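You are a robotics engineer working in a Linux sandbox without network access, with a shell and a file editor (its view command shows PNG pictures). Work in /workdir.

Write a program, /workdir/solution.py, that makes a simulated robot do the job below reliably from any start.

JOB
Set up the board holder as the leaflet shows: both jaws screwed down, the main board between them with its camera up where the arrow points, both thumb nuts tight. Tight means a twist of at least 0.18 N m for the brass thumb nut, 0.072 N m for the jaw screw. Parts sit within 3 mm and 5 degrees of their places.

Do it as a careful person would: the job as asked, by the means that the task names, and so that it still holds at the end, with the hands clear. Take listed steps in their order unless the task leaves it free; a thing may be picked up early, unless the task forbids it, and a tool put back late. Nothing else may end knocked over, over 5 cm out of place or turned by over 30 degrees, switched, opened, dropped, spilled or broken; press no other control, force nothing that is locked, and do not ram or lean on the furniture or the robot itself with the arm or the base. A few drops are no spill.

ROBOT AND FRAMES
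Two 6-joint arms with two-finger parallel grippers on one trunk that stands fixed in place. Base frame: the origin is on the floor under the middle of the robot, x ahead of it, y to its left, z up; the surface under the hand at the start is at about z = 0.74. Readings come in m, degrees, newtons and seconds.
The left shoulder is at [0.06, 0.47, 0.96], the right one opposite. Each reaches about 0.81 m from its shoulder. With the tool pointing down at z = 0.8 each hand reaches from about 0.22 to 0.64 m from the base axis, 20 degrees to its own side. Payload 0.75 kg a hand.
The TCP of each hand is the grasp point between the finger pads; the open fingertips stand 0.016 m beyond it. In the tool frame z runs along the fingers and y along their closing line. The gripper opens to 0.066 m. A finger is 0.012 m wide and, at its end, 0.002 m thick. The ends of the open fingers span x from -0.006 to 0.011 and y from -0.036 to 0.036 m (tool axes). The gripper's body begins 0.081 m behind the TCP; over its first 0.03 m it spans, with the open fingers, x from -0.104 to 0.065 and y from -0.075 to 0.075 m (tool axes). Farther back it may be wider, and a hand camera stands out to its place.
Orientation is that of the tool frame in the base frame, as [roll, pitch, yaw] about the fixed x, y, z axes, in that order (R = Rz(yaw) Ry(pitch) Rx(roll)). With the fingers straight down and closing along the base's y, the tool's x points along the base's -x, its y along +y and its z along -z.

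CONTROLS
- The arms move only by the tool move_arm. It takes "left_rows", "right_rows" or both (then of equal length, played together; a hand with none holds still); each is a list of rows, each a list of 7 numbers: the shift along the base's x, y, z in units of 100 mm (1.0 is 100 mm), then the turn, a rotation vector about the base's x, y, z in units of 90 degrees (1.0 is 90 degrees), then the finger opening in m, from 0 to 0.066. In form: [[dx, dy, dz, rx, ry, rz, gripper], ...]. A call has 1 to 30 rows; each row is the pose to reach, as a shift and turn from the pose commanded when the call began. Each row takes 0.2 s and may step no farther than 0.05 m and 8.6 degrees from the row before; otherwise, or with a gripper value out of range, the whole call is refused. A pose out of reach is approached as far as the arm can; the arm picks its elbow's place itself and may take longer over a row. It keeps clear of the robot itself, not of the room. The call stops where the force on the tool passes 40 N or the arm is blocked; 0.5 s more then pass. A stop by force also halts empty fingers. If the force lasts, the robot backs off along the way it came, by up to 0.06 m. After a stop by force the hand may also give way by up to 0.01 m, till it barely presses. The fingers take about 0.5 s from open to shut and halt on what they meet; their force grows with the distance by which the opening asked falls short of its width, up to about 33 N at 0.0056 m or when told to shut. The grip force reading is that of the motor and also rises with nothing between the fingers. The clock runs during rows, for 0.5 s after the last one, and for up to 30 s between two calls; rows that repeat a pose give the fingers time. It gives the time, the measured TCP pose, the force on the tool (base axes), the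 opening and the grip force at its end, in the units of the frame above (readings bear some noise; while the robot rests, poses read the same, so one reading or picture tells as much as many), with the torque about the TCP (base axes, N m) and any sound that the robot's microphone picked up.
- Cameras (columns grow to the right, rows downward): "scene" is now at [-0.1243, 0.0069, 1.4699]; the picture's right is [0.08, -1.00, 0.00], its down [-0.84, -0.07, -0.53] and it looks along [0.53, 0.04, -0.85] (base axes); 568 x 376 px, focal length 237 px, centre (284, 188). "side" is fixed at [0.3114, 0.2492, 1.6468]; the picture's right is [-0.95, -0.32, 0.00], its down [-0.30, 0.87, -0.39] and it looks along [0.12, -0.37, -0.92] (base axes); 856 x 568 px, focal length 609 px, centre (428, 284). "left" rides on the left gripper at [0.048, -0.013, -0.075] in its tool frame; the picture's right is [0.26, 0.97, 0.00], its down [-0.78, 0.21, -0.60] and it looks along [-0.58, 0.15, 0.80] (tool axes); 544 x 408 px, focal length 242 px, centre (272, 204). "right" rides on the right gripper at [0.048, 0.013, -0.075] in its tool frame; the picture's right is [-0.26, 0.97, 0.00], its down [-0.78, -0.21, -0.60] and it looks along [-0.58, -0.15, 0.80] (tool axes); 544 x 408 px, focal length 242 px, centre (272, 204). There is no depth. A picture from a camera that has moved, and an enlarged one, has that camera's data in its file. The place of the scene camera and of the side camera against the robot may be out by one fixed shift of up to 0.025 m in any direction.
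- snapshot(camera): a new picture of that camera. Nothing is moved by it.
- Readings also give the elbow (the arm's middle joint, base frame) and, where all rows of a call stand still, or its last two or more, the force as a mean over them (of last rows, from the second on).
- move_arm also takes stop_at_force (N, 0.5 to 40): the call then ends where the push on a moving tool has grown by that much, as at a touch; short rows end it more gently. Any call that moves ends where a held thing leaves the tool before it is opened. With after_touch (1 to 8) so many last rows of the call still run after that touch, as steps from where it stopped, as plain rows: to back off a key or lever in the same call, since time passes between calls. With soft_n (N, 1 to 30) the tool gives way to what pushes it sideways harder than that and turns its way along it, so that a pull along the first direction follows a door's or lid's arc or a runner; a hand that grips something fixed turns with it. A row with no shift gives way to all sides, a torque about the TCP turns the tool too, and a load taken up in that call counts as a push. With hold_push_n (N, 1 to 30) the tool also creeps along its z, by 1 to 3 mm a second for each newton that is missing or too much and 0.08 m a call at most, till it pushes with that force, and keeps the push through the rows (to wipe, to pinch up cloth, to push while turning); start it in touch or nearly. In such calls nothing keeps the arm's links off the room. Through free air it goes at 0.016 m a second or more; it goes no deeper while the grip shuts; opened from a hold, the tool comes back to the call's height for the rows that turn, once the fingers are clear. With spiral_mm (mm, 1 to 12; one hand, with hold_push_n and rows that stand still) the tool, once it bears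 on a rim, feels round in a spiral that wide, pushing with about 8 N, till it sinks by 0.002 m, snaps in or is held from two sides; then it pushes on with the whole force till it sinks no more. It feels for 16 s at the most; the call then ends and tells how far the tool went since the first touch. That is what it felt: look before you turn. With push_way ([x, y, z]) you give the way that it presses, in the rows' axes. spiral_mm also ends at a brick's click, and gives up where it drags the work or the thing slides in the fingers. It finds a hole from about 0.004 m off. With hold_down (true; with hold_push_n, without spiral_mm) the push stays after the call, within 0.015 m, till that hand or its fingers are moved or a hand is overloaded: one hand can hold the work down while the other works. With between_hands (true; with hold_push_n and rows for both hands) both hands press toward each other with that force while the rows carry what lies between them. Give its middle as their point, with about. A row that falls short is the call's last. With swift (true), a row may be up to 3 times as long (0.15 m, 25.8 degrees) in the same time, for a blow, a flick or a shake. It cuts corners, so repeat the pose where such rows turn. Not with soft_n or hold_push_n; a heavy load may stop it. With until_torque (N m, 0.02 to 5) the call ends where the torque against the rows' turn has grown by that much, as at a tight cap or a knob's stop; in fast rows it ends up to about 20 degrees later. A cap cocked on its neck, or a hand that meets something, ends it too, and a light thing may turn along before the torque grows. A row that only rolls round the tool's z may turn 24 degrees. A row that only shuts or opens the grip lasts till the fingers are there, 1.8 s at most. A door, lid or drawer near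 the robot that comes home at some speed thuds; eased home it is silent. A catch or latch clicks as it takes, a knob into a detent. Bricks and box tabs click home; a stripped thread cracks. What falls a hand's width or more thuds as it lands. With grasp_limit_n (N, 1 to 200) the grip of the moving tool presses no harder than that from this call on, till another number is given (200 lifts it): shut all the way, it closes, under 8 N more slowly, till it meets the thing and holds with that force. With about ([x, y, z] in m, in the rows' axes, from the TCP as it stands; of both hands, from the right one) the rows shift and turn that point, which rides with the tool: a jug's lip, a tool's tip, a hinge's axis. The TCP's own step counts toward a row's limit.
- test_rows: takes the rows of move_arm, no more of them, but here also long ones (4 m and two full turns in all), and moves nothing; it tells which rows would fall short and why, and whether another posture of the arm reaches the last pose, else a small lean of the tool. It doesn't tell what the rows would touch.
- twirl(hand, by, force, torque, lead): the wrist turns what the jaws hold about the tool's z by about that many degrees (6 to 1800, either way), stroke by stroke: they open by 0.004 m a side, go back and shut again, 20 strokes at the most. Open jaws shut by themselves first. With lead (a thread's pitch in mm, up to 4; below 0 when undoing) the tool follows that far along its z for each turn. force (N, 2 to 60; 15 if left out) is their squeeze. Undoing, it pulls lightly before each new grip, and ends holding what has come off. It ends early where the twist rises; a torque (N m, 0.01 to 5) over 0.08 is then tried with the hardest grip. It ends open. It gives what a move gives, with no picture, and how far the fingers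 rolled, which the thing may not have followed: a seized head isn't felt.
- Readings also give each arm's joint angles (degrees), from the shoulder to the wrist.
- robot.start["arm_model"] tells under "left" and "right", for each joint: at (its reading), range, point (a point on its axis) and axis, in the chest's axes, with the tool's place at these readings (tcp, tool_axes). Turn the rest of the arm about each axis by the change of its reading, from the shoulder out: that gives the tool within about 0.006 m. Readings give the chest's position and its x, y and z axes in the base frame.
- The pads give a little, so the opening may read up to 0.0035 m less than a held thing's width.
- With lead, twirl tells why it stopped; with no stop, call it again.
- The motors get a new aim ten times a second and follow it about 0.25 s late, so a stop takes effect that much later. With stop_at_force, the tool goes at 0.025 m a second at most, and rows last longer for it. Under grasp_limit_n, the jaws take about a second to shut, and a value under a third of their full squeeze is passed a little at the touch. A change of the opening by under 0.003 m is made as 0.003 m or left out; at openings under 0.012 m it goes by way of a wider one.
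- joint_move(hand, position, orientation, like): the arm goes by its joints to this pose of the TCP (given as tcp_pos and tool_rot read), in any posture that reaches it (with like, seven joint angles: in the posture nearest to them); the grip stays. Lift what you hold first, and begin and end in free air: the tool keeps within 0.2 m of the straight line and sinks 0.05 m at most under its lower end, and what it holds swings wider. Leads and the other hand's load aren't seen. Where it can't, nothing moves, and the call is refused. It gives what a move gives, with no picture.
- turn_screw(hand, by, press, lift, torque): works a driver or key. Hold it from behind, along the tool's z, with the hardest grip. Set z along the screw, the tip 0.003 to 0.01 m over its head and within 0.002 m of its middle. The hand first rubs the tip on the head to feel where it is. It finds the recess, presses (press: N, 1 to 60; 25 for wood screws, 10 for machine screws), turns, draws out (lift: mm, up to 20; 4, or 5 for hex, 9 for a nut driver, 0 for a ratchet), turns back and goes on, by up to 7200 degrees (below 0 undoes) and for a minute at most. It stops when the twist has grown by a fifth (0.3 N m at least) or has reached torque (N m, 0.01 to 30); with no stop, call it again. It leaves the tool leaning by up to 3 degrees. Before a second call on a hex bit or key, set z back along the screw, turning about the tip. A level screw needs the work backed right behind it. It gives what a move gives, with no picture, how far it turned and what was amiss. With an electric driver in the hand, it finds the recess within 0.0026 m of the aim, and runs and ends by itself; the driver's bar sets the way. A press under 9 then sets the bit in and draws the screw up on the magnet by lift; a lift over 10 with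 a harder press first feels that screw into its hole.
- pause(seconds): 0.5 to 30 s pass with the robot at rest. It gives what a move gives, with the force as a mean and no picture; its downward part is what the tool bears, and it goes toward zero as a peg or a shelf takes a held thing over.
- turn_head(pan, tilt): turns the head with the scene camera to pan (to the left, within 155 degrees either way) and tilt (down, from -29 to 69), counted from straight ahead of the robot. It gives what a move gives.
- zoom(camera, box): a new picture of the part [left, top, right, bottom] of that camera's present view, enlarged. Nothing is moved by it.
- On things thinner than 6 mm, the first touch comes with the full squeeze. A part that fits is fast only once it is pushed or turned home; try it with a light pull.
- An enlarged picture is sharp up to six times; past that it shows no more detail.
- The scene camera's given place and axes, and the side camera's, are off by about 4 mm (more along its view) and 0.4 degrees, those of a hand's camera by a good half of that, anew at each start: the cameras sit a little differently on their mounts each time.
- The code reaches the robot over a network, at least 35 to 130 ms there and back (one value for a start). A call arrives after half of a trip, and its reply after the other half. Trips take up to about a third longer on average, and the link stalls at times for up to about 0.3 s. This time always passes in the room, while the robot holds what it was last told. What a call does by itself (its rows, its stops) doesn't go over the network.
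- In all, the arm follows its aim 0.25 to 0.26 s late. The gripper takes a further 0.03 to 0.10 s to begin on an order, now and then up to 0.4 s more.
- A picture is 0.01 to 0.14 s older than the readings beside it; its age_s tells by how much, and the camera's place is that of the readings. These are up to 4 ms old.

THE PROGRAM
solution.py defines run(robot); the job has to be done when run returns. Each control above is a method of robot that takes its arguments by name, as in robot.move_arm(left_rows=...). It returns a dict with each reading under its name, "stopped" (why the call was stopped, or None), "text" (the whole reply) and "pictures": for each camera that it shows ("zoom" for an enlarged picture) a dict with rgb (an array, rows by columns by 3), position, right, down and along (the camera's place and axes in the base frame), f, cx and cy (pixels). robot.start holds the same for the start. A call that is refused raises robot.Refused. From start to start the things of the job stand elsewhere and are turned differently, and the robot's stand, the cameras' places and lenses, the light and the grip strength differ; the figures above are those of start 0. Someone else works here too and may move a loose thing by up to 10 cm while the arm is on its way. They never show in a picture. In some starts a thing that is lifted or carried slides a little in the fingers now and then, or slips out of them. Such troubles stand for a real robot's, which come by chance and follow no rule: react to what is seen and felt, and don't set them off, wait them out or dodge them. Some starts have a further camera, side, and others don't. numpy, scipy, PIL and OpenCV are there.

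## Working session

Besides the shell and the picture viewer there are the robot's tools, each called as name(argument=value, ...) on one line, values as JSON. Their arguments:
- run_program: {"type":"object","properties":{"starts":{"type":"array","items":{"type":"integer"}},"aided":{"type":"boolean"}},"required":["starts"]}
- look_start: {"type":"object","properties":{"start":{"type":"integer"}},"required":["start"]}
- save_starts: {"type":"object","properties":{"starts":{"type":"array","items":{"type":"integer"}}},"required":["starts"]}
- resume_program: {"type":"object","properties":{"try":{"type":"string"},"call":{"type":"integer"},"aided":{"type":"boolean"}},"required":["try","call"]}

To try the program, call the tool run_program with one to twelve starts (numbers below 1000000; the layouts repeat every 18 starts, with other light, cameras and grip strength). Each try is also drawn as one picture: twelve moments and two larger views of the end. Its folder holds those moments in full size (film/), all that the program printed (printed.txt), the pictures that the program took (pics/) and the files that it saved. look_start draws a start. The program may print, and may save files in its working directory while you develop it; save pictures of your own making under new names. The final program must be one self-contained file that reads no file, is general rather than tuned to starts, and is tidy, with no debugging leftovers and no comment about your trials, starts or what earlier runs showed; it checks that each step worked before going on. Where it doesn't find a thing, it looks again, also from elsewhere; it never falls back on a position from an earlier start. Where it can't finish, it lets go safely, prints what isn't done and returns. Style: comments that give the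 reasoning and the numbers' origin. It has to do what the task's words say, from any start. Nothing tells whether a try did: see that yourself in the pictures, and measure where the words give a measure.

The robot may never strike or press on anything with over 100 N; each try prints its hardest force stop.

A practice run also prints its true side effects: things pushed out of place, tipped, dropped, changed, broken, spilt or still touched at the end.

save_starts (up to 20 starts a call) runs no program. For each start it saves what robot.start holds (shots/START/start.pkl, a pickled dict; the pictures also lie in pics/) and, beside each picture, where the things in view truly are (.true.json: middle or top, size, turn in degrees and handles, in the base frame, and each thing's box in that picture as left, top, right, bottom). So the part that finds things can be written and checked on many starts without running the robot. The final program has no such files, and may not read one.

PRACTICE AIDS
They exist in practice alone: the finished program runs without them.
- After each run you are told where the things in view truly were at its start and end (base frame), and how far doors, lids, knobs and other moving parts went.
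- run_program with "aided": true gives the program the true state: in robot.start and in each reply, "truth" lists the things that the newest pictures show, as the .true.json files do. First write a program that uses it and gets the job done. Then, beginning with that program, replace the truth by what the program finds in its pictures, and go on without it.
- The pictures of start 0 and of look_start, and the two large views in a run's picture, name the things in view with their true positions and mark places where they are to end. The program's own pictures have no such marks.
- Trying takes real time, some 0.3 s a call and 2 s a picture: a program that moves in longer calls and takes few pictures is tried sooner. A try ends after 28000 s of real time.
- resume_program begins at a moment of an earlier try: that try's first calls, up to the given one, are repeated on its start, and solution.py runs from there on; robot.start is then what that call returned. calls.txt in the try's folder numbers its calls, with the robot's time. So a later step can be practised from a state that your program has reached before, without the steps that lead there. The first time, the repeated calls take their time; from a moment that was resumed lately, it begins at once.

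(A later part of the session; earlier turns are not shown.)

```bash
cd /workdir; cat src/d_arm.py src/e_bench.py
```

```text
# ----------------------------------------------------------------------------------------------
# An arm: where its hand truly is, and how to get it somewhere in spite of the joints' friction
# ----------------------------------------------------------------------------------------------

JOINTS = [0, 1, 3, 4, 5, 6]   # of the seven readings, the third belongs to no joint
OPEN = 66.0
WRIST = np.array([0.0, 0.0, -200.0])   # where the wrist's axes meet, in the tool frame
STRAIGHTEST = 12.0                     # degrees of bend that the elbow always keeps


def short(value, enough, scale):
    """A cost that grows with the square of what a value lacks."""
    return (max(0.0, enough - value) / scale) ** 2


def posture(heading, lean):
    """Tool axes for fingers that lean from straight down toward the heading and close across it."""
    return exp(UP * heading) @ exp([0, -lean, 0]) @ np.diag([-1.0, 1.0, -1.0])


def between(A, B, mm=30.0, degrees=7.0):
    """Poses along the straight way from A to B, without A."""
    d = gap(B, A)
    n = int(np.ceil(max(norm(d[:3]) / mm, deg(norm(d[3:])) / degrees, 1e-6)))
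    return [nudge(A, d * (k + 1) / n) for k in range(n)]


class Arm:
    """The readings come from the motors and miss the true hand by some mm and degrees. A Kalman
    filter learns that from each picture of the holder. Its state: six joint offsets, the shoulder's
    mounting, the hand's mounting, and a remainder that holds only near the present posture."""

    PRIOR = np.r_[rad([2.0] * 6), 15, 15, 3, rad([0.7, 0.7, 1.5]), [2.0] * 3, rad([0.4] * 3),
                  0.5, 0.5, 0.8, rad([0.15] * 3)]

    def __init__(self, bench, side):
        self.bench, self.side, self.sign, start = bench, side, 1 if side == "left" else -1, bench.robot.start
        model, chest = start["arm_model"][side], np.array(start["chest position"])
        self.zero = rad(np.array(model["at"])[JOINTS])
        self.limits = rad(np.array(model["range"])[JOINTS])
        self.points = (np.array(model["point"])[JOINTS] + chest) * 1000
        self.axes = unit(np.array(model["axis"])[JOINTS])
        self.end = frame(Rotation.from_matrix(np.array(model["tool_axes"]).T).as_matrix(),
                         (np.array(model["tcp"]) + chest) * 1000)
        self.shoulder = self.points[1]
        self.upper, self.fore = norm(self.points[2] - self.shoulder), norm(carry(self.end, WRIST) - self.points[2])
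        self.crank = np.arccos(unit(self.points[2] - self.shoulder)[2]) - self.zero[1]   # of the upper arm
        self.x, self.P = np.zeros(24), np.diag(self.PRIOR ** 2)
        self.grip, self.opening, self.held, self.q, self.parked, self.calibrated = OPEN, OPEN, None, None, False, False
        self.read(start)
        self.goal, self.lag = self.q, np.zeros(6)   # the angles last asked for; the aim's lead on them
        self.commanded = posture(yaw_of(self.told) + np.pi, 0)   # the hands begin straight down
        self.lens = View(start["pictures"][side])
        self.eye = inv(self.told) @ self.lens.told   # the camera in the tool frame

    def chain(self, q):
        T, axes, points = np.eye(4), [], []
        for axis, point, angle in zip(self.axes, self.points, q - self.zero):
            axes.append(T[:3, :3] @ axis)
            points.append(T[:3, :3] @ point + T[:3, 3])
            R = exp(axis * angle)
            T = T @ frame(R, point - R @ point)
        T = T @ self.end
        return T, np.c_[np.cross(axes, T[:3, 3] - points), axes].T

    def truly(self, q):
        T, J = self.chain(q + self.x[:6])
        return nudge(self.mount @ T @ self.hand, self.x[18:]), J

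    def outline(self, T):
        """The joint angles for T in closed form, elbow up and wrist bent down; None if too far."""
        T = inv(self.mount) @ nudge(T, -self.x[18:]) @ inv(self.hand)
        x, y, z = carry(T, WRIST) - self.shoulder
        cosine = (x * x + y * y + z * z - self.upper ** 2 - self.fore ** 2) / (2 * self.upper * self.fore)
        if abs(cosine) > np.cos(rad(STRAIGHTEST)):
            return None
        waist, bend = np.arctan2(y, x), np.arccos(cosine)
        rise = np.arctan2(np.hypot(x, y), z) - np.arctan2(self.fore * np.sin(bend), self.upper + self.fore * cosine)
        M = (exp(UP * waist) @ exp([0, rise + bend, 0])).T @ T[:3, :3]
        way = self.axes[0, 2]
        return np.array([way * waist, rise - self.crank, bend + self.crank, way * np.arctan2(M[1, 2], M[0, 2]),
                         np.arccos(np.clip(M[2, 2], -1, 1)), way * np.arctan2(M[2, 1], -M[2, 0])]) - self.x[:6]

    def strain(self, q):
        """What a posture costs: nothing well inside the arm's range, endless beyond it."""
        if q is None:
            return np.inf
        spare = deg(np.minimum(q - self.limits[:, 0], self.limits[:, 1] - q))
        bend, forearm, pitch = deg([q[2] + self.x[2] - self.crank, q[3], q[4]])
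        if spare[1] < 0.8 or spare[3:].min() < 6 or pitch < 18 or abs(forearm) > 115:
            return np.inf
        return (short(spare[1], 7, 5) + short(spare[1], 3.8, 0.9) + short(spare[3:].min(), 20, 12)
                + short(bend, 36, 14) + short(pitch, 40, 16) + 0.5 * (forearm / 90) ** 2)

    @staticmethod
    def solve(forward, T, q):
        for _ in range(12):
            F, J = forward(q)
            miss = gap(T, F)
            if norm(miss[:3]) < 0.02 and norm(miss[3:]) < 1e-4:
                break
            step = np.linalg.lstsq(J, miss, rcond=1e-6)[0]
            q = q + step * min(1, 0.2 / np.abs(step).max())
        return q

    def joints(self, T):
        """The joint angles that truly put the hand at T; at the end of the reach it leans a little."""
        tip = carry(T, TIP)
        axis = unit(np.cross(T[:3, 2], tip - self.shoulder))
        for lean in rad(np.arange(0, 8, 0.1)):
            leaning = swung(T, axis * lean, tip)
            q = self.outline(leaning)
            if q is not None and (np.abs(np.clip(q, *self.limits.T) - q) < 0.02).all():
                return self.solve(self.truly, leaning, q)
        raise Trouble("a pose is out of the %s arm's reach" % self.side)

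    def read(self, reply):
        side = self.side
        self.width, self.squeeze = reply[side + "_gripper_width"] * 1000, reply[side + "_grasp_force"]
        self.twist = reply[side + "_wrist_torque"][2]
        told = frame(Rotation.from_euler("xyz", reply[side + "_tool_rot"], degrees=True).as_matrix(),
                     np.array(reply[side + "_tcp_pos"]) * 1000)
        # The pose is read more finely than the angles are, so the angles are taken from it.
        q = self.solve(self.chain, told, rad(np.array(reply[side + "_joint angles"])[JOINTS]))
        if self.q is not None:
            keep = np.exp(-deg(norm(q - self.q)) / 40)
            self.x[18:] *= keep
            self.P[18:] *= keep
            self.P[:, 18:] *= keep
            self.P[18:, 18:] += np.diag(self.PRIOR[18:] ** 2) * (1 - keep ** 2)
        self.told, self.q = told, q
        self.update()

    def update(self):
        self.mount = nudge(shift(*self.shoulder), self.x[6:12]) @ shift(*-self.shoulder)
        self.hand = nudge(np.eye(4), self.x[12:18])
        self.pose = self.truly(self.q)[0]
        if self.held:
            self.held.pose = self.pose @ self.hold

    def sensitivity(self, point):
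        """How the state moves and turns the hand, told about a point."""
        T, J = self.truly(self.q)
        H = np.hstack([J, about(self.shoulder, T[:3, 3]), np.kron(np.eye(2), T[:3, :3]), np.eye(6)])
        return about(T[:3, 3], point) @ H

    def learn(self, seen, place):
        """Takes in the fit of a thing whose place is known."""
        x0 = self.x.copy()
        for _ in range(2):
            camera = self.pose @ self.eye
            turn = np.kron(np.eye(2), camera[:3, :3])
            noise = turn @ np.linalg.inv(seen.info + spread(30, 0.5)) @ turn.T
            H = self.sensitivity(place[:3, 3])
            gain = self.P @ H.T @ np.linalg.inv(H @ self.P @ H.T + noise)
            self.x = x0 + gain @ (gap(place, camera @ seen.pose) + H @ (self.x - x0))
            self.update()
        self.P = self.P - gain @ H @ self.P

    def play(self, q):
        """Friction holds a joint still while its aim moves within this half width, as measured by
        small steps to and fro. The shoulder's grows with the load, that is with the reach."""
        reach = norm((carry(self.chain(q)[0], WRIST) - self.shoulder)[:2])
        return rad([0.17, 0.00195 * reach, 0.4, 0.05, 0.15, 0.13])

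    def send(self, aims, grips, **options):
        """Sends the motors' aims as rows, filled in so that none steps too far. Rows count from
        the commanded pose, which the hand sags from; that sag is kept, turning with the waist."""
        aim, steps = self.goal + self.lag, []
        start = last = frame(self.commanded, self.chain(aim)[0][:3, 3])
        sag, waist = log(self.commanded @ self.chain(aim)[0][:3, :3].T), aim[0]

        def command(q):
            return nudge(self.chain(q)[0], np.r_[0, 0, 0, exp(self.axes[0] * (q[0] - waist)) @ sag])

        for to, grip in zip(aims, np.broadcast_to(self.grip if grips is None else grips, len(aims))):
            d = gap(command(to), last)
            n = int(max(norm(d[:3]) / 45, deg(norm(d[3:])) / 8)) + 1
            steps += [(command(aim + (to - aim) * (k + 1) / n), grip) for k in range(n)]
            aim, last = to, steps[-1][0]
        for k in range(0, len(steps), 30):
            rows = [[*(gap(T, start) / np.repeat([100, np.pi / 2], 3)), grip / 1000] for T, grip in steps[k:k + 30]]
            start, self.grip = steps[k:k + 30][-1]
            reply = self.bench.call("move_arm", **{self.side + "_rows": np.array(rows).tolist()}, **options)
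            self.commanded = (self.told if reply["stopped"] else start)[:3, :3]
            if reply["stopped"]:
                break
        return reply

    def drive(self, angles, grips=None, pressing=False, **options):
        """One call through these joint angles. A joint that turns back has its aim taken across its
        play. In free air the move starts from where the arm is; when pressing, from where it was
        last sent, since what it falls short by is then the push."""
        if not pressing:
            self.goal = self.q
        q, lag, aims = self.goal, self.lag, []
        for to in angles:
            moves = ((to - q) * lag > 0) | (np.abs(to - q) > rad([0.03, 0.08, 0.1, 0.1, 0.1, 0.1]))
            lag = np.where(moves, np.sign(to - q) * self.play(to), lag)
            if not aims and abs(lag[1] - self.lag[1]) > rad(0.3):   # the shoulder would set off late
                aims.append(q + np.r_[self.lag[0], lag[1], self.lag[2:]])
            q = np.where(moves, to, q)
            aims.append(q + lag)
        reply = self.send(aims, grips, **options)
        self.goal, self.lag = (self.q, 0 * lag) if reply["stopped"] else (q, lag)
        return reply

    def pinch(self, grip, **options):
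        """Only the fingers move; such a row lasts till they are there."""
        return self.send([self.goal + self.lag], grip, **options)

    def ease(self):
        """Takes the push away, so that the hand doesn't spring when it lets go."""
        self.send([self.q], None)
        self.goal, self.lag = self.q, 0 * self.lag

    def follow(self, poses, grips=None, pressing=False, **options):
        return self.drive([self.joints(T) for T in poses], grips, pressing, **options)

    def go(self, *stations, grip=None, pressing=False, **options):
        poses = [self.truly(self.goal)[0] if pressing else self.pose]
        for T in stations:
            poses += between(poses[-1], T)
        return self.follow(poses[1:], grip, pressing, **options)

    def levers(self, point):
        """How each joint moves a point of the tool; and how far it goes aside with each mm that the
        shoulder alone lifts it."""
        T, J = self.truly(self.q)
        J = (about(T[:3, 3], carry(T, point)) @ J)[:3]
        return J, J[:2, 1] / J[2, 1]

    def step(self, point, up, aside=(0, 0)):
        """Shifts the aim of a point of the tool, whether or not it has followed so far: up by the
        shoulder alone, aside by the wrist alone. In a straight step the wrist would swing out
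        wherever the shoulder sticks or something is in the way."""
        J, slant = self.levers(point)
        W = J[:2, 3:5] - np.outer(slant, J[2, 3:5])
        wrist = np.linalg.solve(W.T @ W + 900 * np.eye(2), W.T @ aside)
        return self.drive([self.goal + np.r_[0, up / J[2, 1], 0, wrist, 0]], pressing=True)
# ----------------------------------------------------------------------------------------------
# The bench: what lies where, and looking at it
# ----------------------------------------------------------------------------------------------

AGREE = 0.68   # share of a shape's edges that must show; a right fit has 0.75 to 1, a wrong one 0.5


class Thing:
    def __init__(self, shape, pose, base=None):
        self.shape, self.pose, self.base = shape, pose, base   # base: the thing that it stands in

    @property
    def middle(self):
        return carry(self.pose, self.shape.solids[0].middle)


def reaches(view, mm, distance):
    """Shrinking searches, in pixels, that begin with so many mm at this distance."""
    first = max(4.0, mm * view.f / distance)
    return np.geomspace(first, 2, int(np.log2(first)) + 2).round()


def zoom_box(lens, P, size):
    """The box of a picture that holds so many mm round P (camera axes); None for all of it."""
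    scale = np.clip(lens.size[1] / lens.f * P[2] / size, 1, 6)
    half = lens.size / scale / 2
    middle = np.clip(lens.pixel(P), half, lens.size - half)
    return np.r_[middle - half, middle + half].round().astype(int).tolist() if scale > 1.15 else None


class Bench:
    def __init__(self, robot):
        self.robot, self.holder = robot, None
        self.fitted, self.loose, self.clutter = [], [], []   # on the holder; to be fetched; in the way
        self.arms = [Arm(self, side) for side in ("left", "right")]
        self.head, self.head_shift = None, np.eye(4)

    @property
    def things(self):
        return [self.holder] * bool(self.holder) + self.fitted + self.loose + self.clutter

    def mounted(self, thing):
        return thing.base in [self.holder, *self.fitted]

    def call(self, control, **arguments):
        try:
            reply = getattr(self.robot, control)(**arguments)
        except self.robot.Refused as refusal:
            raise Trouble("a call was refused: %s" % refusal) from None
        for arm in self.arms if "left_tcp_pos" in reply else ():
            arm.read(reply)
        return reply

    def shoot(self, camera, box):
        if box is None:
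            return View(self.call("snapshot", camera=camera)["pictures"][camera])
        return View(self.call("zoom", camera=camera, box=box)["pictures"]["zoom"])

    def picture(self, arm, point=None, size=0.0):
        """What a hand's camera sees (or without arm, the head's), enlarged round the point."""
        if arm is None:
            P = carry(inv(self.head_shift @ self.head.told), point)
            view = self.shoot("scene", zoom_box(self.head, P, size))
            view.told = self.head_shift @ view.told
            return view
        view = self.shoot(arm.side, None if point is None else
                          zoom_box(arm.lens, carry(inv(arm.pose @ arm.eye), point), size))
        view.arm = arm
        view.blockers = [(solid, inv(arm.eye), 0.5) for solid in gripper(round(arm.width))[:4]]
        return view

    def hiders(self, view, but):
        back = inv(view.camera)
        return [(solid, back @ thing.pose, 1.2) for thing in [self.holder, *self.fitted, *self.loose]
                if thing and thing is not but for solid in thing.shape.solids]

    def register(self, view, span=0):
        """Fits the holder in a hand's picture and teaches the arm by it. Tells whether it fitted."""
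        arm, place = view.arm, self.holder.pose
        guess, hiders = inv(view.camera) @ place, self.hiders(view, self.holder)
        H = np.kron(np.eye(2), view.camera[:3, :3].T) @ arm.sensitivity(place[:3, 3])
        prior = guess, np.linalg.inv(4 * H @ arm.P @ H.T)
        if span:
            seen = seek(view, HOLDER, guess, span, prior, hiders)
        else:
            seen = fit(view, HOLDER, guess, reaches(view, 3.0, 110), prior, hiders)
        good = seen.share > AGREE and seen.count > (50 if span else 25)
        if good:
            arm.learn(seen, place)
        return good

    def match(self, view, thing, mm, turn, wide=0.0, axes=None, pose=None):
        """Fits a thing that lies within about so many mm and radians, along and about these axes,
        of where it is thought to be; with wide, it is first sought that many mm around."""
        back, pose = inv(view.camera), thing.pose if pose is None else pose
        guess, hiders = back @ pose, self.hiders(view, thing)
        axes = back @ (shift(*pose[:3, 3]) if axes is None else axes)
        lever = about(guess[:3, 3], axes[:3, 3])
        prior, distance = (guess, lever.T @ spread(mm, turn, axes[:3, :3]) @ lever), max(guess[2, 3], 60)
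        if wide:
            seen = seek(view, thing.shape, guess, min(120, wide * view.f / distance), prior, hiders)
        else:
            seen = fit(view, thing.shape, guess, reaches(view, 1.5 * np.max(mm), distance), prior, hiders)
        seen.view, seen.place, seen.good = view, view.camera @ seen.pose, seen.share > AGREE and seen.count > 20
        return seen

    def relocate(self, thing, pose):
        """Moves a thing, and with it what stands in it."""
        for other in self.loose:
            if other.base is thing:
                other.pose = pose @ inv(thing.pose) @ other.pose
        thing.pose = pose

    def recognise(self, view, thing, guesses, mm, turn, axes=None):
        """The best fit from several guesses at a thing's pose."""
        return max((self.match(view, thing, mm, turn, axes=axes, pose=guess) for guess in guesses), key=Fit.worth)
```

```bash
cd /workdir; cat src/g_plan.py src/i_job.py
```

```text
# ----------------------------------------------------------------------------------------------
# Planning: which arm takes a part how, so that both ends of its way are in reach and clear
# ----------------------------------------------------------------------------------------------

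CARRY = 60.0   # parts travel this high: just over the studs, so that one that slips out falls little
TRUNK = 176.0, 805.0   # test_rows: the robot keeps its grippers ahead of this x, less so above this z
HEADINGS = rad(np.arange(-180, 180, 15))
LEANS = rad([0, 10, 20, 28, 35, 41, 47, -15, -28, -36, -43])


def pinch_pose(x, y, low, high, heading, lean):
    """The tool pose with the fingers' lowest corner at the height low, and with the middle of what
    they cover from there up to high at x, y."""
    R = posture(0, lean)
    root, tip = finger_corners(1, 0, -10), finger_corners(1, 0, TIP[2])
    path = np.array([root[0], tip[0], tip[1], root[1]]) @ R.T
    edge = np.vstack([np.linspace(a, b, 50) for a, b in zip(path, path[1:])])
    bottom = edge[:, 2].min()
    covered = edge[edge[:, 2] < bottom + 0.7 * (high - low), 0]
    return flat(x, y, low, heading) @ frame(R, (-(covered.min() + covered.max()) / 2, 0, -bottom))


class Grasp:
    """The tool's pose on a part, the part's width there, the opening to come in with, and a cost."""

    def __init__(self, pose, width, opening, cost=0.0):
        self.pose, self.width, self.opening, self.cost = pose, width, opening, cost


@functools.lru_cache(None)
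def grasps(shape):
    quarters = [(k * np.pi / 2, k % 2) for k in range(4)]
    if shape is JAW:
        # By its upper half, to stay over the rails. Reach is gained by taking it off its middle.
        ways = [(0, 0)] + [(lean, back) for lean in [*LEANS[1:], *rad([51, 55])] for back in (0, 10, 18, 24)]
        return [Grasp(flat(0, 0, 0, heading) @ pinch_pose(-back * np.sign(lean), 0, 6, JAW_HIGH, 0, lean),
                      60 - 2 * odd, OPEN, (back / 20) ** 4 + back / 40 - 0.3 * odd)
                for heading, odd in quarters for lean, back in ways]
    if shape is BOARD:   # by its camera block, since the sheet is too thin to pinch off the mat
        return [Grasp(pinch_pose(30, 0, 1, 4.2, heading, lean), 16, 26 - 2 * odd, 0.8 * odd + (lean / 0.6) ** 2)
                for heading, odd in quarters for lean in LEANS]
    if shape is NUT:
        return [Grasp(pinch_pose(0, 0, 5, NUT_HIGH, 0, lean), 2 * NUT_R, 40) for lean in LEANS]
    if shape is DRIVER:
        # The first hold is the one to work with: 40 degrees off its axis is the least that keeps the gripper
        # off the mat, and the camera still sees the tip. The rest only carry it; rolled, they clear the trunk.
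        ways = [Grasp(frame(posture(0, rad(40)), UP * 65) @ shift(*UP * 12 - TIP), 34.5, 50)]
        for lean, roll in [(lean, 0) for lean in (-20, 0, 20, 38)] + [(lean, roll) for lean in (0, 25) for roll in (-30, -20, 20, 30)]:
            for heading in (0, np.pi):
                pose = frame(exp([rad(roll), 0, 0]) @ posture(heading, rad(lean)), (-3, 0, TABLE + 16.5))
                ways.append(Grasp(inv(laid(0, 0, 0)) @ pose @ shift(*UP * (10 - abs(roll) / 5) - TIP), 35, 45, abs(roll) / 15))
        return ways
    ways = [Grasp(frame(posture(0, lean), UP * (SHANK + 1.5)) @ shift(*UP * 4 - TIP), 2 * HEAD_R, 19) for lean in LEANS]
    # One that lies has to be taken at a slant, from behind its head, if it is to be set upright. The
    # other holds, by the head or by the shank, only serve to lay it down where that can be done.
    down = lying(0, 0, 0)
    for along, radius, leans in ((SHANK + 1.5, HEAD_R, (0, 20, 34, 38, 42, 46)), (7, SHANK_R, (-15, 0, 15))):
        for heading, lean in [(np.pi, lean) for lean in leans] + [(0, lean) for lean in leans if lean < 30]:
            pose = pinch_pose(carry(down, UP * along)[0], 0, TABLE + 0.2, TABLE + 2 * radius, heading, rad(lean))
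            ways.append(Grasp(inv(down) @ pose, 2 * radius, 2 * radius + 10, 1.0 * (lean < 30)))
    return ways


def aliases(shape, pose):
    """The poses that a round part might as well be said to have."""
    if shape not in (NUT, SCREW, DRIVER):
        return [pose]
    if tilt_of(pose) < 0.5:
        return [flat(*pose[:3, 3], heading) for heading in HEADINGS]
    axis = pose[:3, 2]
    level = unit(np.cross(UP, axis))
    return [frame(np.c_[np.cross(k * level, axis), k * level, axis], pose[:3, 3]) for k in (1, -1)]


class Seat:
    """Where a part is to go. Its point meets the mouth of the seat so far (entry) over its final
    pose. The mouth belongs to the guide; a seat on the mat has none. A screw may be let go well inside
    its hole: it slides down the rest (slack) by itself."""

    def __init__(self, shape, pose, guide=None, entry=0.0, point=(0, 0, 0), cost=0.0):
        self.pose, self.guide, self.entry, self.point, self.cost = pose, guide, entry, np.array(point, float), cost
        self.slack = 6.0 if shape is SCREW and guide else 0.0
        self.poses = aliases(shape, lifted(pose, self.slack))


class Planner(Surveyor):
    mishaps = ()   # the arm and the pose of each failed try at the present step

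    def room(self, T, opening, but=None):
        """How near the fingers, and how near the rest of the gripper, come to anything."""
        solids = gripper(round(opening))
        fingers, body = solids[0:3:2], solids[1:4:2] + solids[4:]
        tips = lowest(fingers, T)
        near, far = 6.0 if tips > TABLE - 0.5 else 0.0, min(20.0, lowest(body, T) - TABLE)
        for thing in self.things:
            if thing is not but and far > 0:
                beside = [s for s in thing.shape.solids if carry(thing.pose, s.points)[:, 2].max() > tips + 0.5]
                near = clearance(fingers, T, beside, thing.pose, near)
                far = clearance(body, T, thing.shape.solids, thing.pose, far)
        return near, far

    def effort(self, arm, T, opening, thing, quick=False):
        """What it costs to work at T: strain, lean, a grazing view of the fingertips, a posture
        that has failed here before, and little room."""
        q = arm.outline(T)
        cost = arm.strain(q)
        if cost < np.inf:
            sight = deg(np.arcsin(unit(carry(T, arm.eye[:3, 3]) - carry(T, TIP))[2]))
            cost += 0.2 * arm.strain(arm.outline(lifted(T, CARRY))) + (1 + T[2, 2]) * 4 + short(sight, 40, 16)
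            if thing.shape is SCREW and carry(T, TIP)[2] > TABLE + 12:
                # Seen from straight above, its head hides its tip; seen side on, its swing doesn't show.
                cost += short(90 - sight, 22, 6) + short(sight, 20, 3)
            cost += sum(2.5 for failed, F in self.mishaps if failed is arm and norm((F - T)[:2, 3]) < 60
                        and np.trace(F[:3, :3].T @ T[:3, :3]) > 1 + 2 * np.cos(rad(25)))
        if cost < np.inf and T[0, 3] < TRUNK[0] + 230:   # the robot goes by its own readings here
            x, _, z = carry(arm.chain(q)[0], np.vstack([solid.points for solid in gripper(round(opening))])).T
            ahead = (x - TRUNK[0] + np.maximum(z - TRUNK[1], 0) / 2).min()
            cost += np.inf if ahead < 0 else short(ahead, 34, 10)
        if cost < np.inf and not quick:
            near, far = self.room(T, opening, thing)
            near = 6.0 if thing.shape is BOARD else near   # these fingers stay within its outline
            cost += np.inf if near < 0.7 or far < 3 else short(near, 5, 2) + short(far, 16, 5)
        return cost

    def cheapest(self, arm, grasp, thing, poses, extras=0.0, quick=False):
        """The least cost of having a part at one of these poses in this grasp, and which pose that is."""
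        extras, best = np.broadcast_to(extras, len(poses)), (np.inf, 0)
        rough = extras + [self.effort(arm, pose @ grasp.pose, grasp.opening, thing, True) for pose in poses]
        for k in np.argsort(rough):
            if rough[k] >= best[0]:
                break
            cost = rough[k] if quick else extras[k] + self.effort(arm, poses[k] @ grasp.pose, grasp.opening, thing)
            best = min(best, (cost, k))
        return best

    def options(self, thing, poses, among=None, quick=False):
        """That for each arm and grasp that can have the part there."""
        ways = {key: self.cheapest(*key, thing, poses, quick=quick)
                for key in among or [(arm, grasp) for arm in self.arms for grasp in grasps(thing.shape)]}
        return {key: way for key, way in ways.items() if way[0] < np.inf}

    @staticmethod
    def pair(take, put):
        """The cheapest way from one table of options to another: cost, arm, grasp and alias."""
        return min([(take[key][0] + put[key][0] + key[1].cost, *key, take[key][1]) for key in take if key in put],
                   key=lambda way: way[0], default=(np.inf, None, None, 0))

    def way_in(self, arm, seat, among=None):
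        """The best way to seat the part as it sits in the fingers: its cost, the seat's pose that it
        goes by, and the part's. That may tilt a little, since the part can swing between the pads
        and rights itself once it is let go; on the mat a screw may even be left to topple."""
        thing, ways = arm.held, []
        step = rad((2.0, 4.0, 7.0, 30.0)[2 * (seat.guide is None) + (thing.shape is SCREW)])
        for pose in among or seat.poses:
            for k in range(-3, 4):
                tilted = swung(pose, (pose @ inv(arm.hold))[:3, 1] * k * step, carry(pose, seat.point))
                rise = 0.0 if seat.guide else TABLE - lowest(thing.shape.solids, tilted)
                ways.append((2.0 * k * k, pose, lifted(tilted, rise)))
        extras, poses, tilted = zip(*ways)
        cost, k = self.cheapest(arm, Grasp(inv(arm.hold), arm.width, arm.opening), thing, tilted, extras)
        return cost, poses[k], lifted(tilted[k], -seat.slack)

    def spots(self, thing):
        """Places on the mat with room for a part, those first that lie between the arms."""
        radius, found = thing.shape.solids[0].radius, []
        mat = cv2.erode(self.chart.mat, disc(max(radius + 5, 30)))
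        solids = [(s, inv(other.pose)) for other in self.things if other is not thing for s in other.shape.solids]
        for xy in corners(np.arange(250, 620, 10), np.arange(-260, 261, 10), (TABLE + 2,)):
            free = min(s.distance(carry(back, xy)) for s, back in solids) - radius
            if mat[Chart.cells(xy[:2])] and free > 0:
                found.append((norm(xy[:2] - (400, 0)) - 8 * min(free, 30), xy[:2]))
        spots = []
        for _, xy in sorted(found, key=lambda entry: entry[0]):
            if all(norm(xy - other) > 42 for other in spots):
                spots.append(xy)
        return spots[:18]

    def halts(self, thing):
        """Seats at which a part may be put down to be taken anew, by the other hand if need be."""
        shape, seats = thing.shape, []
        for x, y in self.spots(thing):
            for yaw in (0,) if shape is NUT else HEADINGS[::2]:
                pose = {SCREW: lying, DRIVER: laid}[shape](x, y, yaw) if shape in (SCREW, DRIVER) else flat(x, y, TABLE, yaw)
                free = min(clearance(shape.solids[:3 if shape is DRIVER else 1], pose, other.shape.solids, other.pose, 25)
                           for other in self.things if other is not thing)
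                seats += [Seat(shape, pose, cost=3 + 2 * (shape is SCREW) + short(free, 25, 12))] * bool(free > 8)
        for jaw in self.fitted if shape is SCREW else ():
            if jaw.shape is JAW and not self.screw_in(jaw, thing):
                seats.append(self.hole(jaw, 3))
        return seats

    def screw_in(self, jaw, but=None):
        mouth = carry(jaw.pose, (HOLE_X - JAW_X, 0, JAW_HIGH))
        return any(thing.shape is SCREW and thing is not but and norm(thing.middle - mouth) < 12 for thing in self.things)

    def hole(self, jaw, cost=0.0):
        """A screw slides down its hole till its tip is 0.8 into the plate."""
        x = np.sign((inv(self.holder.pose) @ jaw.pose)[0, 3]) * HOLE_X
        return Seat(SCREW, self.holder.pose @ shift(x, 0, PLATE - 0.8), jaw, JAW_HIGH + 0.8, cost=cost)

    def plan(self, things, seat):
        """The part to take and the first leg of its way to the seat: arm, grasp, alias and seat."""
        ways = []
        for thing in things:
            work = grasps(thing.shape)[0]   # only the driver is ever in hand already, and then in this hold
            take = ({(arm, work): (0.0, 0) for arm in self.arms if arm.held}
                    or self.options(thing, aliases(thing.shape, thing.pose)))
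            put = ({(arm, work): self.stance(arm, thing, inv(work.pose), seat) for arm in self.arms}
                   if thing.shape is DRIVER and seat.guide else self.options(thing, seat.poses))
            cost, *leg = self.pair(take, put)
            ways.append((cost, thing, *leg, seat, take, put))
        for _, thing, *_, take, put in list(ways) if min(way[0] for way in ways) > 7 else ():
            def through(halt, quick):
                there = self.options(thing, halt.poses, {**take, **put}, quick)
                cost, *leg = self.pair(take, there)
                return cost + halt.cost + min(self.pair(there, put)[0], 60), thing, *leg, halt   # 60: by a further halt
            halts = sorted(self.halts(thing), key=lambda halt: through(halt, True)[0])
            for count, halt in enumerate(halts):   # the quick costs are the least that the full ones can be
                if count > 40 or through(halt, True)[0] >= min(way[0] for way in ways):
                    break
                ways.append(through(halt, False))
        best = min(ways, key=lambda way: way[0])
        if best[0] == np.inf:
            self.doubts += [thing.middle for thing in things] * 2
            raise Trouble("no hand can take it there")
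        self.note("plan", best[0], best[2].side, best[3].width, best[5] is seat)
        return best[1:6]

    def arcs(self, arm, thing, pose, opening, step, lengths):
        """The cost, length and first and last heading of each clockwise arc, so many steps long, through
        which the arm can take the hand; pose gives the hand's pose for a heading."""
        headings = rad(np.arange(360, 0, -step))
        poses = [pose(heading) for heading in headings]
        costs = np.array([self.effort(arm, T, opening, thing) for T in poses] * 2)
        rolls = np.array([arm.outline(T)[5] if cost < np.inf else 0 for T, cost in zip(poses, costs)] * 2)
        for first, heading in enumerate(headings):
            for length in lengths:
                run = slice(first, first + length + 1)
                if costs[run].max() < np.inf and np.abs(np.diff(rolls[run])).max() < 1:
                    yield (costs[run].mean() + costs[run].max()) / 2, length, heading, heading - rad(length * step)

    def sweep(self, thing, low, high, opening):
        """The arm, lean and falling headings for turning a part: half a turn if the arm allows it.
        A leaning hand has to swing round the part, which makes for shorter strokes."""
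        ways = [(cost + 30 / length, arm, lean, *ends) for arm in self.arms for lean in LEANS
                for cost, length, *ends in self.arcs(arm, thing, functools.partial(
                    pinch_pose, *thing.pose[:2, 3], low, high, lean=lean), opening, 10, range(3, 19))]
        if not ways:
            raise Trouble("no hand can turn it")
        best = min(ways, key=lambda way: way[0])
        self.note("sweep", best[0], best[1].side, deg(best[2:]))
        return best[1:]

    def stance(self, arm, driver, hold, seat):
        """The cost of working the driver in this hold, its pose at heading 0, and the first and last
        heading. Its blades fit once in a quarter turn, so a stroke has to be that long or longer. To
        that end it may tilt a little toward the shoulder, for reach, or away, to keep the wrist bent."""
        tip, ways = seat.pose[:3, 3], [(np.inf, None, 0.0, 0.0)]
        for tilt in (0, -4, 4, -7, 7, 10):
            axis = frame(exp(unit(np.cross(tip - arm.shoulder, UP)) * rad(tilt)), tip)
            ways += [(cost + (tilt / 4) ** 2 + (24 - length) ** 3 / 20, axis, *ends) for cost, length, *ends in self.arcs(
                arm, driver, lambda heading: axis @ flat(0, 0, 0, heading) @ inv(hold), 36, 5, range(16, 25))]
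        return min(ways, key=lambda way: way[0])

    def route(self, arm, T):
        """Joint angles from here to T, with the shoulder raised on the way as far as is needed."""
        def room(q):
            hand = arm.truly(q)[0]
            loads = [(gripper(round(arm.grip if arm.held is None else arm.width)), hand)]
            loads += [(arm.held.shape.solids, hand @ arm.hold)] if arm.held else []
            return min([lowest(solids, pose) - TABLE for solids, pose in loads]
                       + [clearance(solids, pose, thing.shape.solids, thing.pose)
                          for solids, pose in loads for thing in self.things if thing is not arm.held])

        start, end = arm.q, arm.joints(T)
        need = min(13.0, room(start) - 3, room(end) - 3)
        along = np.linspace(0, 1, int(np.max(deg(np.abs(end - start)) / (4, 4, 4, 7, 7, 7))) + 3)[1:]
        along = (along + (1 - np.cos(np.pi * along)) / 2) / 2   # gently off and gently to rest
        for lift in rad([0, 4, 8, 14, 22, 32]):
            path = start + np.outer(along, end - start)
            path[:, 1] -= lift * np.sin(np.pi * along) ** 2 / np.maximum(np.sin(np.pi * along), 1e-9) ** 1.3
            if all(room(q) >= need for q in path):
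                return list(path)
        raise Trouble("the %s arm finds no free way" % arm.side)

    def note(self, *words, **more):
        pass


# ----------------------------------------------------------------------------------------------
# The job, in the leaflet's order
# ----------------------------------------------------------------------------------------------

# Each step is a part and the end of the holder that it goes to: 1 where the arrow points, or -1.
STEPS = [(JAW, -1), (JAW, 1), (SCREW, 1), (SCREW, -1), (BOARD, 0), (NUT, -1), (NUT, 1)]
GAZES = [(0, 52), (-14, 46), (14, 58), (0, 40)]   # the head's pan and tilt, in degrees


class Job(Hands):
    def __init__(self, robot):
        super().__init__(robot)
        self.todo = list(STEPS)

    def look_round(self, shape):
        """The loose parts of a shape. It looks with the head first, then with each hand's camera."""
        def found():
            return [thing for thing in self.loose if thing.shape is shape and self.trusted(thing)]

        for arm in self.arms:
            self.park(arm)
        for gaze in GAZES:
            chart = self.overview(*gaze)
            if self.holder is None and self.find_holder(chart):
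                chart = self.overview(*gaze)
            if self.holder and (self.leaflet or self.find_leaflet(chart)):
                for jaw in self.fitted[:2] if shape is SCREW and SCREW in self.before else ():
                    self.peek(jaw)
                self.survey(chart, shape)
                if shape in self.before:
                    self.search(chart, shape, fallen=True)
                self.note("survey", [(thing.shape.name, thing.middle.round()) for thing in self.loose])
                if found():
                    return found()
        if not self.leaflet:
            raise Trouble("the holder and its leaflet aren't in view")
        for arm in self.arms:
            self.ready(arm)
            for y in (200, 0, -130):
                self.scan(arm, shape, self.holder.pose[:3, 3] + (0, arm.sign * y, 0))
                if found():
                    return found()
        self.doubts = []
        raise Trouble("no loose %s is to be had" % shape.name)

    def peek(self, jaw):
        """Looks whether a screw stands in a jaw's hole: one that slips out right over it drops back in."""
        def blue(*circle):
            return np.median(tints(view.colour(view.pixel(carry(seen.pose, ring(*circle)))[None]))[..., BLUE])

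        hole = self.hole(jaw).pose
        if any(thing.base is jaw for thing in self.fitted):
            return
        view = self.picture(None, hole[:3, 3], 150)
        seen = self.match(view, jaw, (4, 4, 1), (*LEVEL, 0.02))
        if seen.good and blue(HOLE_X - JAW_X, 0, SHANK + HEAD - 1, 2) > 0.5 * blue(5, 0, JAW_HIGH, 8):
            self.loose = [thing for thing in self.loose if thing.base is not jaw]   # no head hides the jaw's top
        elif seen.good and not self.screw_in(jaw):
            screw, there = Thing(SCREW, hole, jaw), seen.place @ inv(jaw.pose) @ hole
            if self.recognise(view, screw, [lifted(there, z) for z in (0, 2, 4)], (0.6, 0.6, 1.0), 0.02).share > 0.6:
                self.loose.append(screw)

    def scan(self, arm, shape, point):
        """Searches the mat round a point from above, where the head can't see behind the holder."""
        poses = self.outlooks(arm, point, 230, rad([0, 40, -40, 80, -80]))
        if poses:
            self.travel(arm, poses[0], OPEN)
            chart = Chart(self.picture(arm))
            for thing in self.things:
                chart.cover(thing, 1)
            for kind in (BLOCK, SCREW) if shape is SCREW else (shape,):
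                self.search(chart, kind)
            if shape is not SCREW:
                self.search(chart, shape, fallen=True)

    def seat(self, shape, end):
        H = self.holder.pose
        if shape is JAW:
            return Seat(JAW, H @ flat(end * JAW_X, 0, PLATE, np.pi * (end < 0)), self.holder,
                        STUD_TOP - PLATE, (STUD_X - JAW_X, 0, 0))
        if shape is SCREW:
            return self.hole(max(self.fitted[:2], key=lambda jaw: end * (inv(H) @ jaw.pose)[0, 3]))
        if shape is DRIVER and end:
            screw = max(self.fitted[2:4], key=lambda screw: end * (inv(H) @ screw.pose)[0, 3])
            return Seat(DRIVER, shift(*screw.pose[:2, 3], TABLE + DECK + HEAD), screw)
        if shape is DRIVER:
            return Seat(DRIVER, self.origins[DRIVER])
        if shape is BOARD:
            return Seat(BOARD, H @ shift(z=DECK), self.holder, BRACKET)
        return Seat(NUT, H @ shift(end * STUD_X, 0, NUT_START), self.holder, STUD_TOP - NUT_START)

    def sits(self, arm, thing, seat):
        """Looks whether the part that was let go sits as it should. If it lies askew, it stays a
        loose part, to be taken again; if it isn't there, it has to be searched for."""
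        shape = thing.shape
        due = flat(*seat.pose[:3, 3], yaw_of(thing.pose)) if shape in (SCREW, NUT) else seat.pose
        # Sideways and upward in mm, and tilt in degrees. A jaw on a rail tilts by 3.8 degrees and a
        # board on a bracket by 2.3; the jaw's screw hole has to lie over the plate's.
        aside, high, tilt = {JAW: (1.1, 1.6, 2.2), BOARD: (2.5, 1.2, 1.9), NUT: (1.6, 3.5, 7), SCREW: (1.8, 6, 8)}[shape]
        point = (HOLE_X - JAW_X, 0, 0) if shape is JAW else (0, 0, 0)
        for again in range(3):
            if again:   # from higher up, more of the holder shows
                self.check(arm, arm.go(lifted(arm.pose, 20)))
            seen = self.gauge(arm, thing, due, 1.5 + again, 0.04)
            if seen.good:
                thing.pose, thing.base = seen.place, seat.guide
                off = carry(seen.place, point) - carry(due, point)
                if norm(off[:2]) < aside and off[2] < high and deg(tilt_of(seen.place)) < tilt:
                    thing.pose = flat(*seen.place[:2, 3], due[2, 3], yaw_of(seen.place)) if shape is JAW else due
                    return
        raise Trouble("it sits askew" if thing.base else "it isn't to be seen in its place")

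    def leg(self, shape, seat):
        """Takes a loose part to the seat and returns it, or only to a halt if no hand reaches both."""
        things = self.look_round(shape)
        mounted = [thing for thing in things if self.mounted(thing)]
        if mounted or shape is not SCREW:   # the one that is on the holder already, or on the seat's side
            things = [max(mounted or things, key=lambda thing: thing.pose[1, 3] * (seat.pose - self.holder.pose)[1, 3])]
        for _ in range(6):   # what a hand's camera finds may call for another plan
            thing, arm, grasp, alias, to = self.plan(things, seat)
            thing.pose = aliases(shape, thing.pose)[alias]
            if not arm.calibrated:
                self.calibrate(arm)
            elif self.approach(arm, thing, grasp):
                break
        else:
            raise Trouble("no plan for it holds")
        self.before.setdefault(shape, self.chart)
        if not self.pick(arm, thing, grasp) and to.guide:
            raise Trouble("it doesn't sit in the fingers as it should")
        self.put(arm, to)
        self.let_go(arm)
        if to.guide:
            self.sits(arm, thing, to)
        if to is seat:
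            self.loose.remove(thing)
            self.fitted.append(thing)
            return thing

    def recover(self):
        """Lays down on the mat whatever a hand holds, and gets the hands clear."""
        for arm in self.arms:
            if not arm.parked:
                arm.ease()
            if arm.held:
                halts = [halt for halt in self.halts(arm.held) if not halt.guide]
                self.put(arm, min(halts, key=lambda halt: halt.cost + self.way_in(arm, halt)[0]))
                self.let_go(arm)
            elif arm.grip == 0:
                self.let_go(arm)
            self.rise(arm)

    def persist(self, what, step, tries):
        """Repeats a step, clearing up after each mishap, till it gives a result or keeps failing alike."""
        troubles, self.mishaps, self.doubts = [], [], []
        while tries and not (len(troubles) > 5 and len(set(troubles[-6:])) == 1):
            tries -= 1
            try:
                self.recover()
                result = step()
                if result:
                    return result
            except Trouble as trouble:
                troubles.append(str(trouble))
                self.mishaps += [(arm, arm.pose) for arm in self.arms if not arm.parked]
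                print("The %s: %s." % (what, trouble))
        raise Trouble("the %s can't be done" % what)

    def tighten(self, thing):
        Turning(self, thing).tighten()
        return True

    def mount(self, shape, end):
        thing = self.persist(shape.name, lambda: self.leg(shape, self.seat(shape, end)), 14)
        if shape in (SCREW, NUT):
            self.persist(shape.name, lambda: self.tighten(thing), 3)

    def finish(self):
        try:
            if self.leaflet is None:
                self.persist("first look", lambda: self.look_round(JAW), 2)
            while self.todo:
                self.mount(*self.todo[0])
                self.todo.pop(0)
        except Trouble as trouble:
            print("Giving up, as %s. Not done: %s." % (trouble, ", ".join(shape.name for shape, _ in self.todo)))
        for arm in self.arms:
            try:
                self.persist("clearing away", lambda: self.park(arm) or True, 3)
            except Trouble:
                print("The %s arm isn't parked." % arm.side)

    def work(self):
        for arm in self.arms:
            self.find_fingers(arm, arm.lens, (24, 12, 6, 3, 2))
        self.finish()


def run(robot):
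    Job(robot).work()
```

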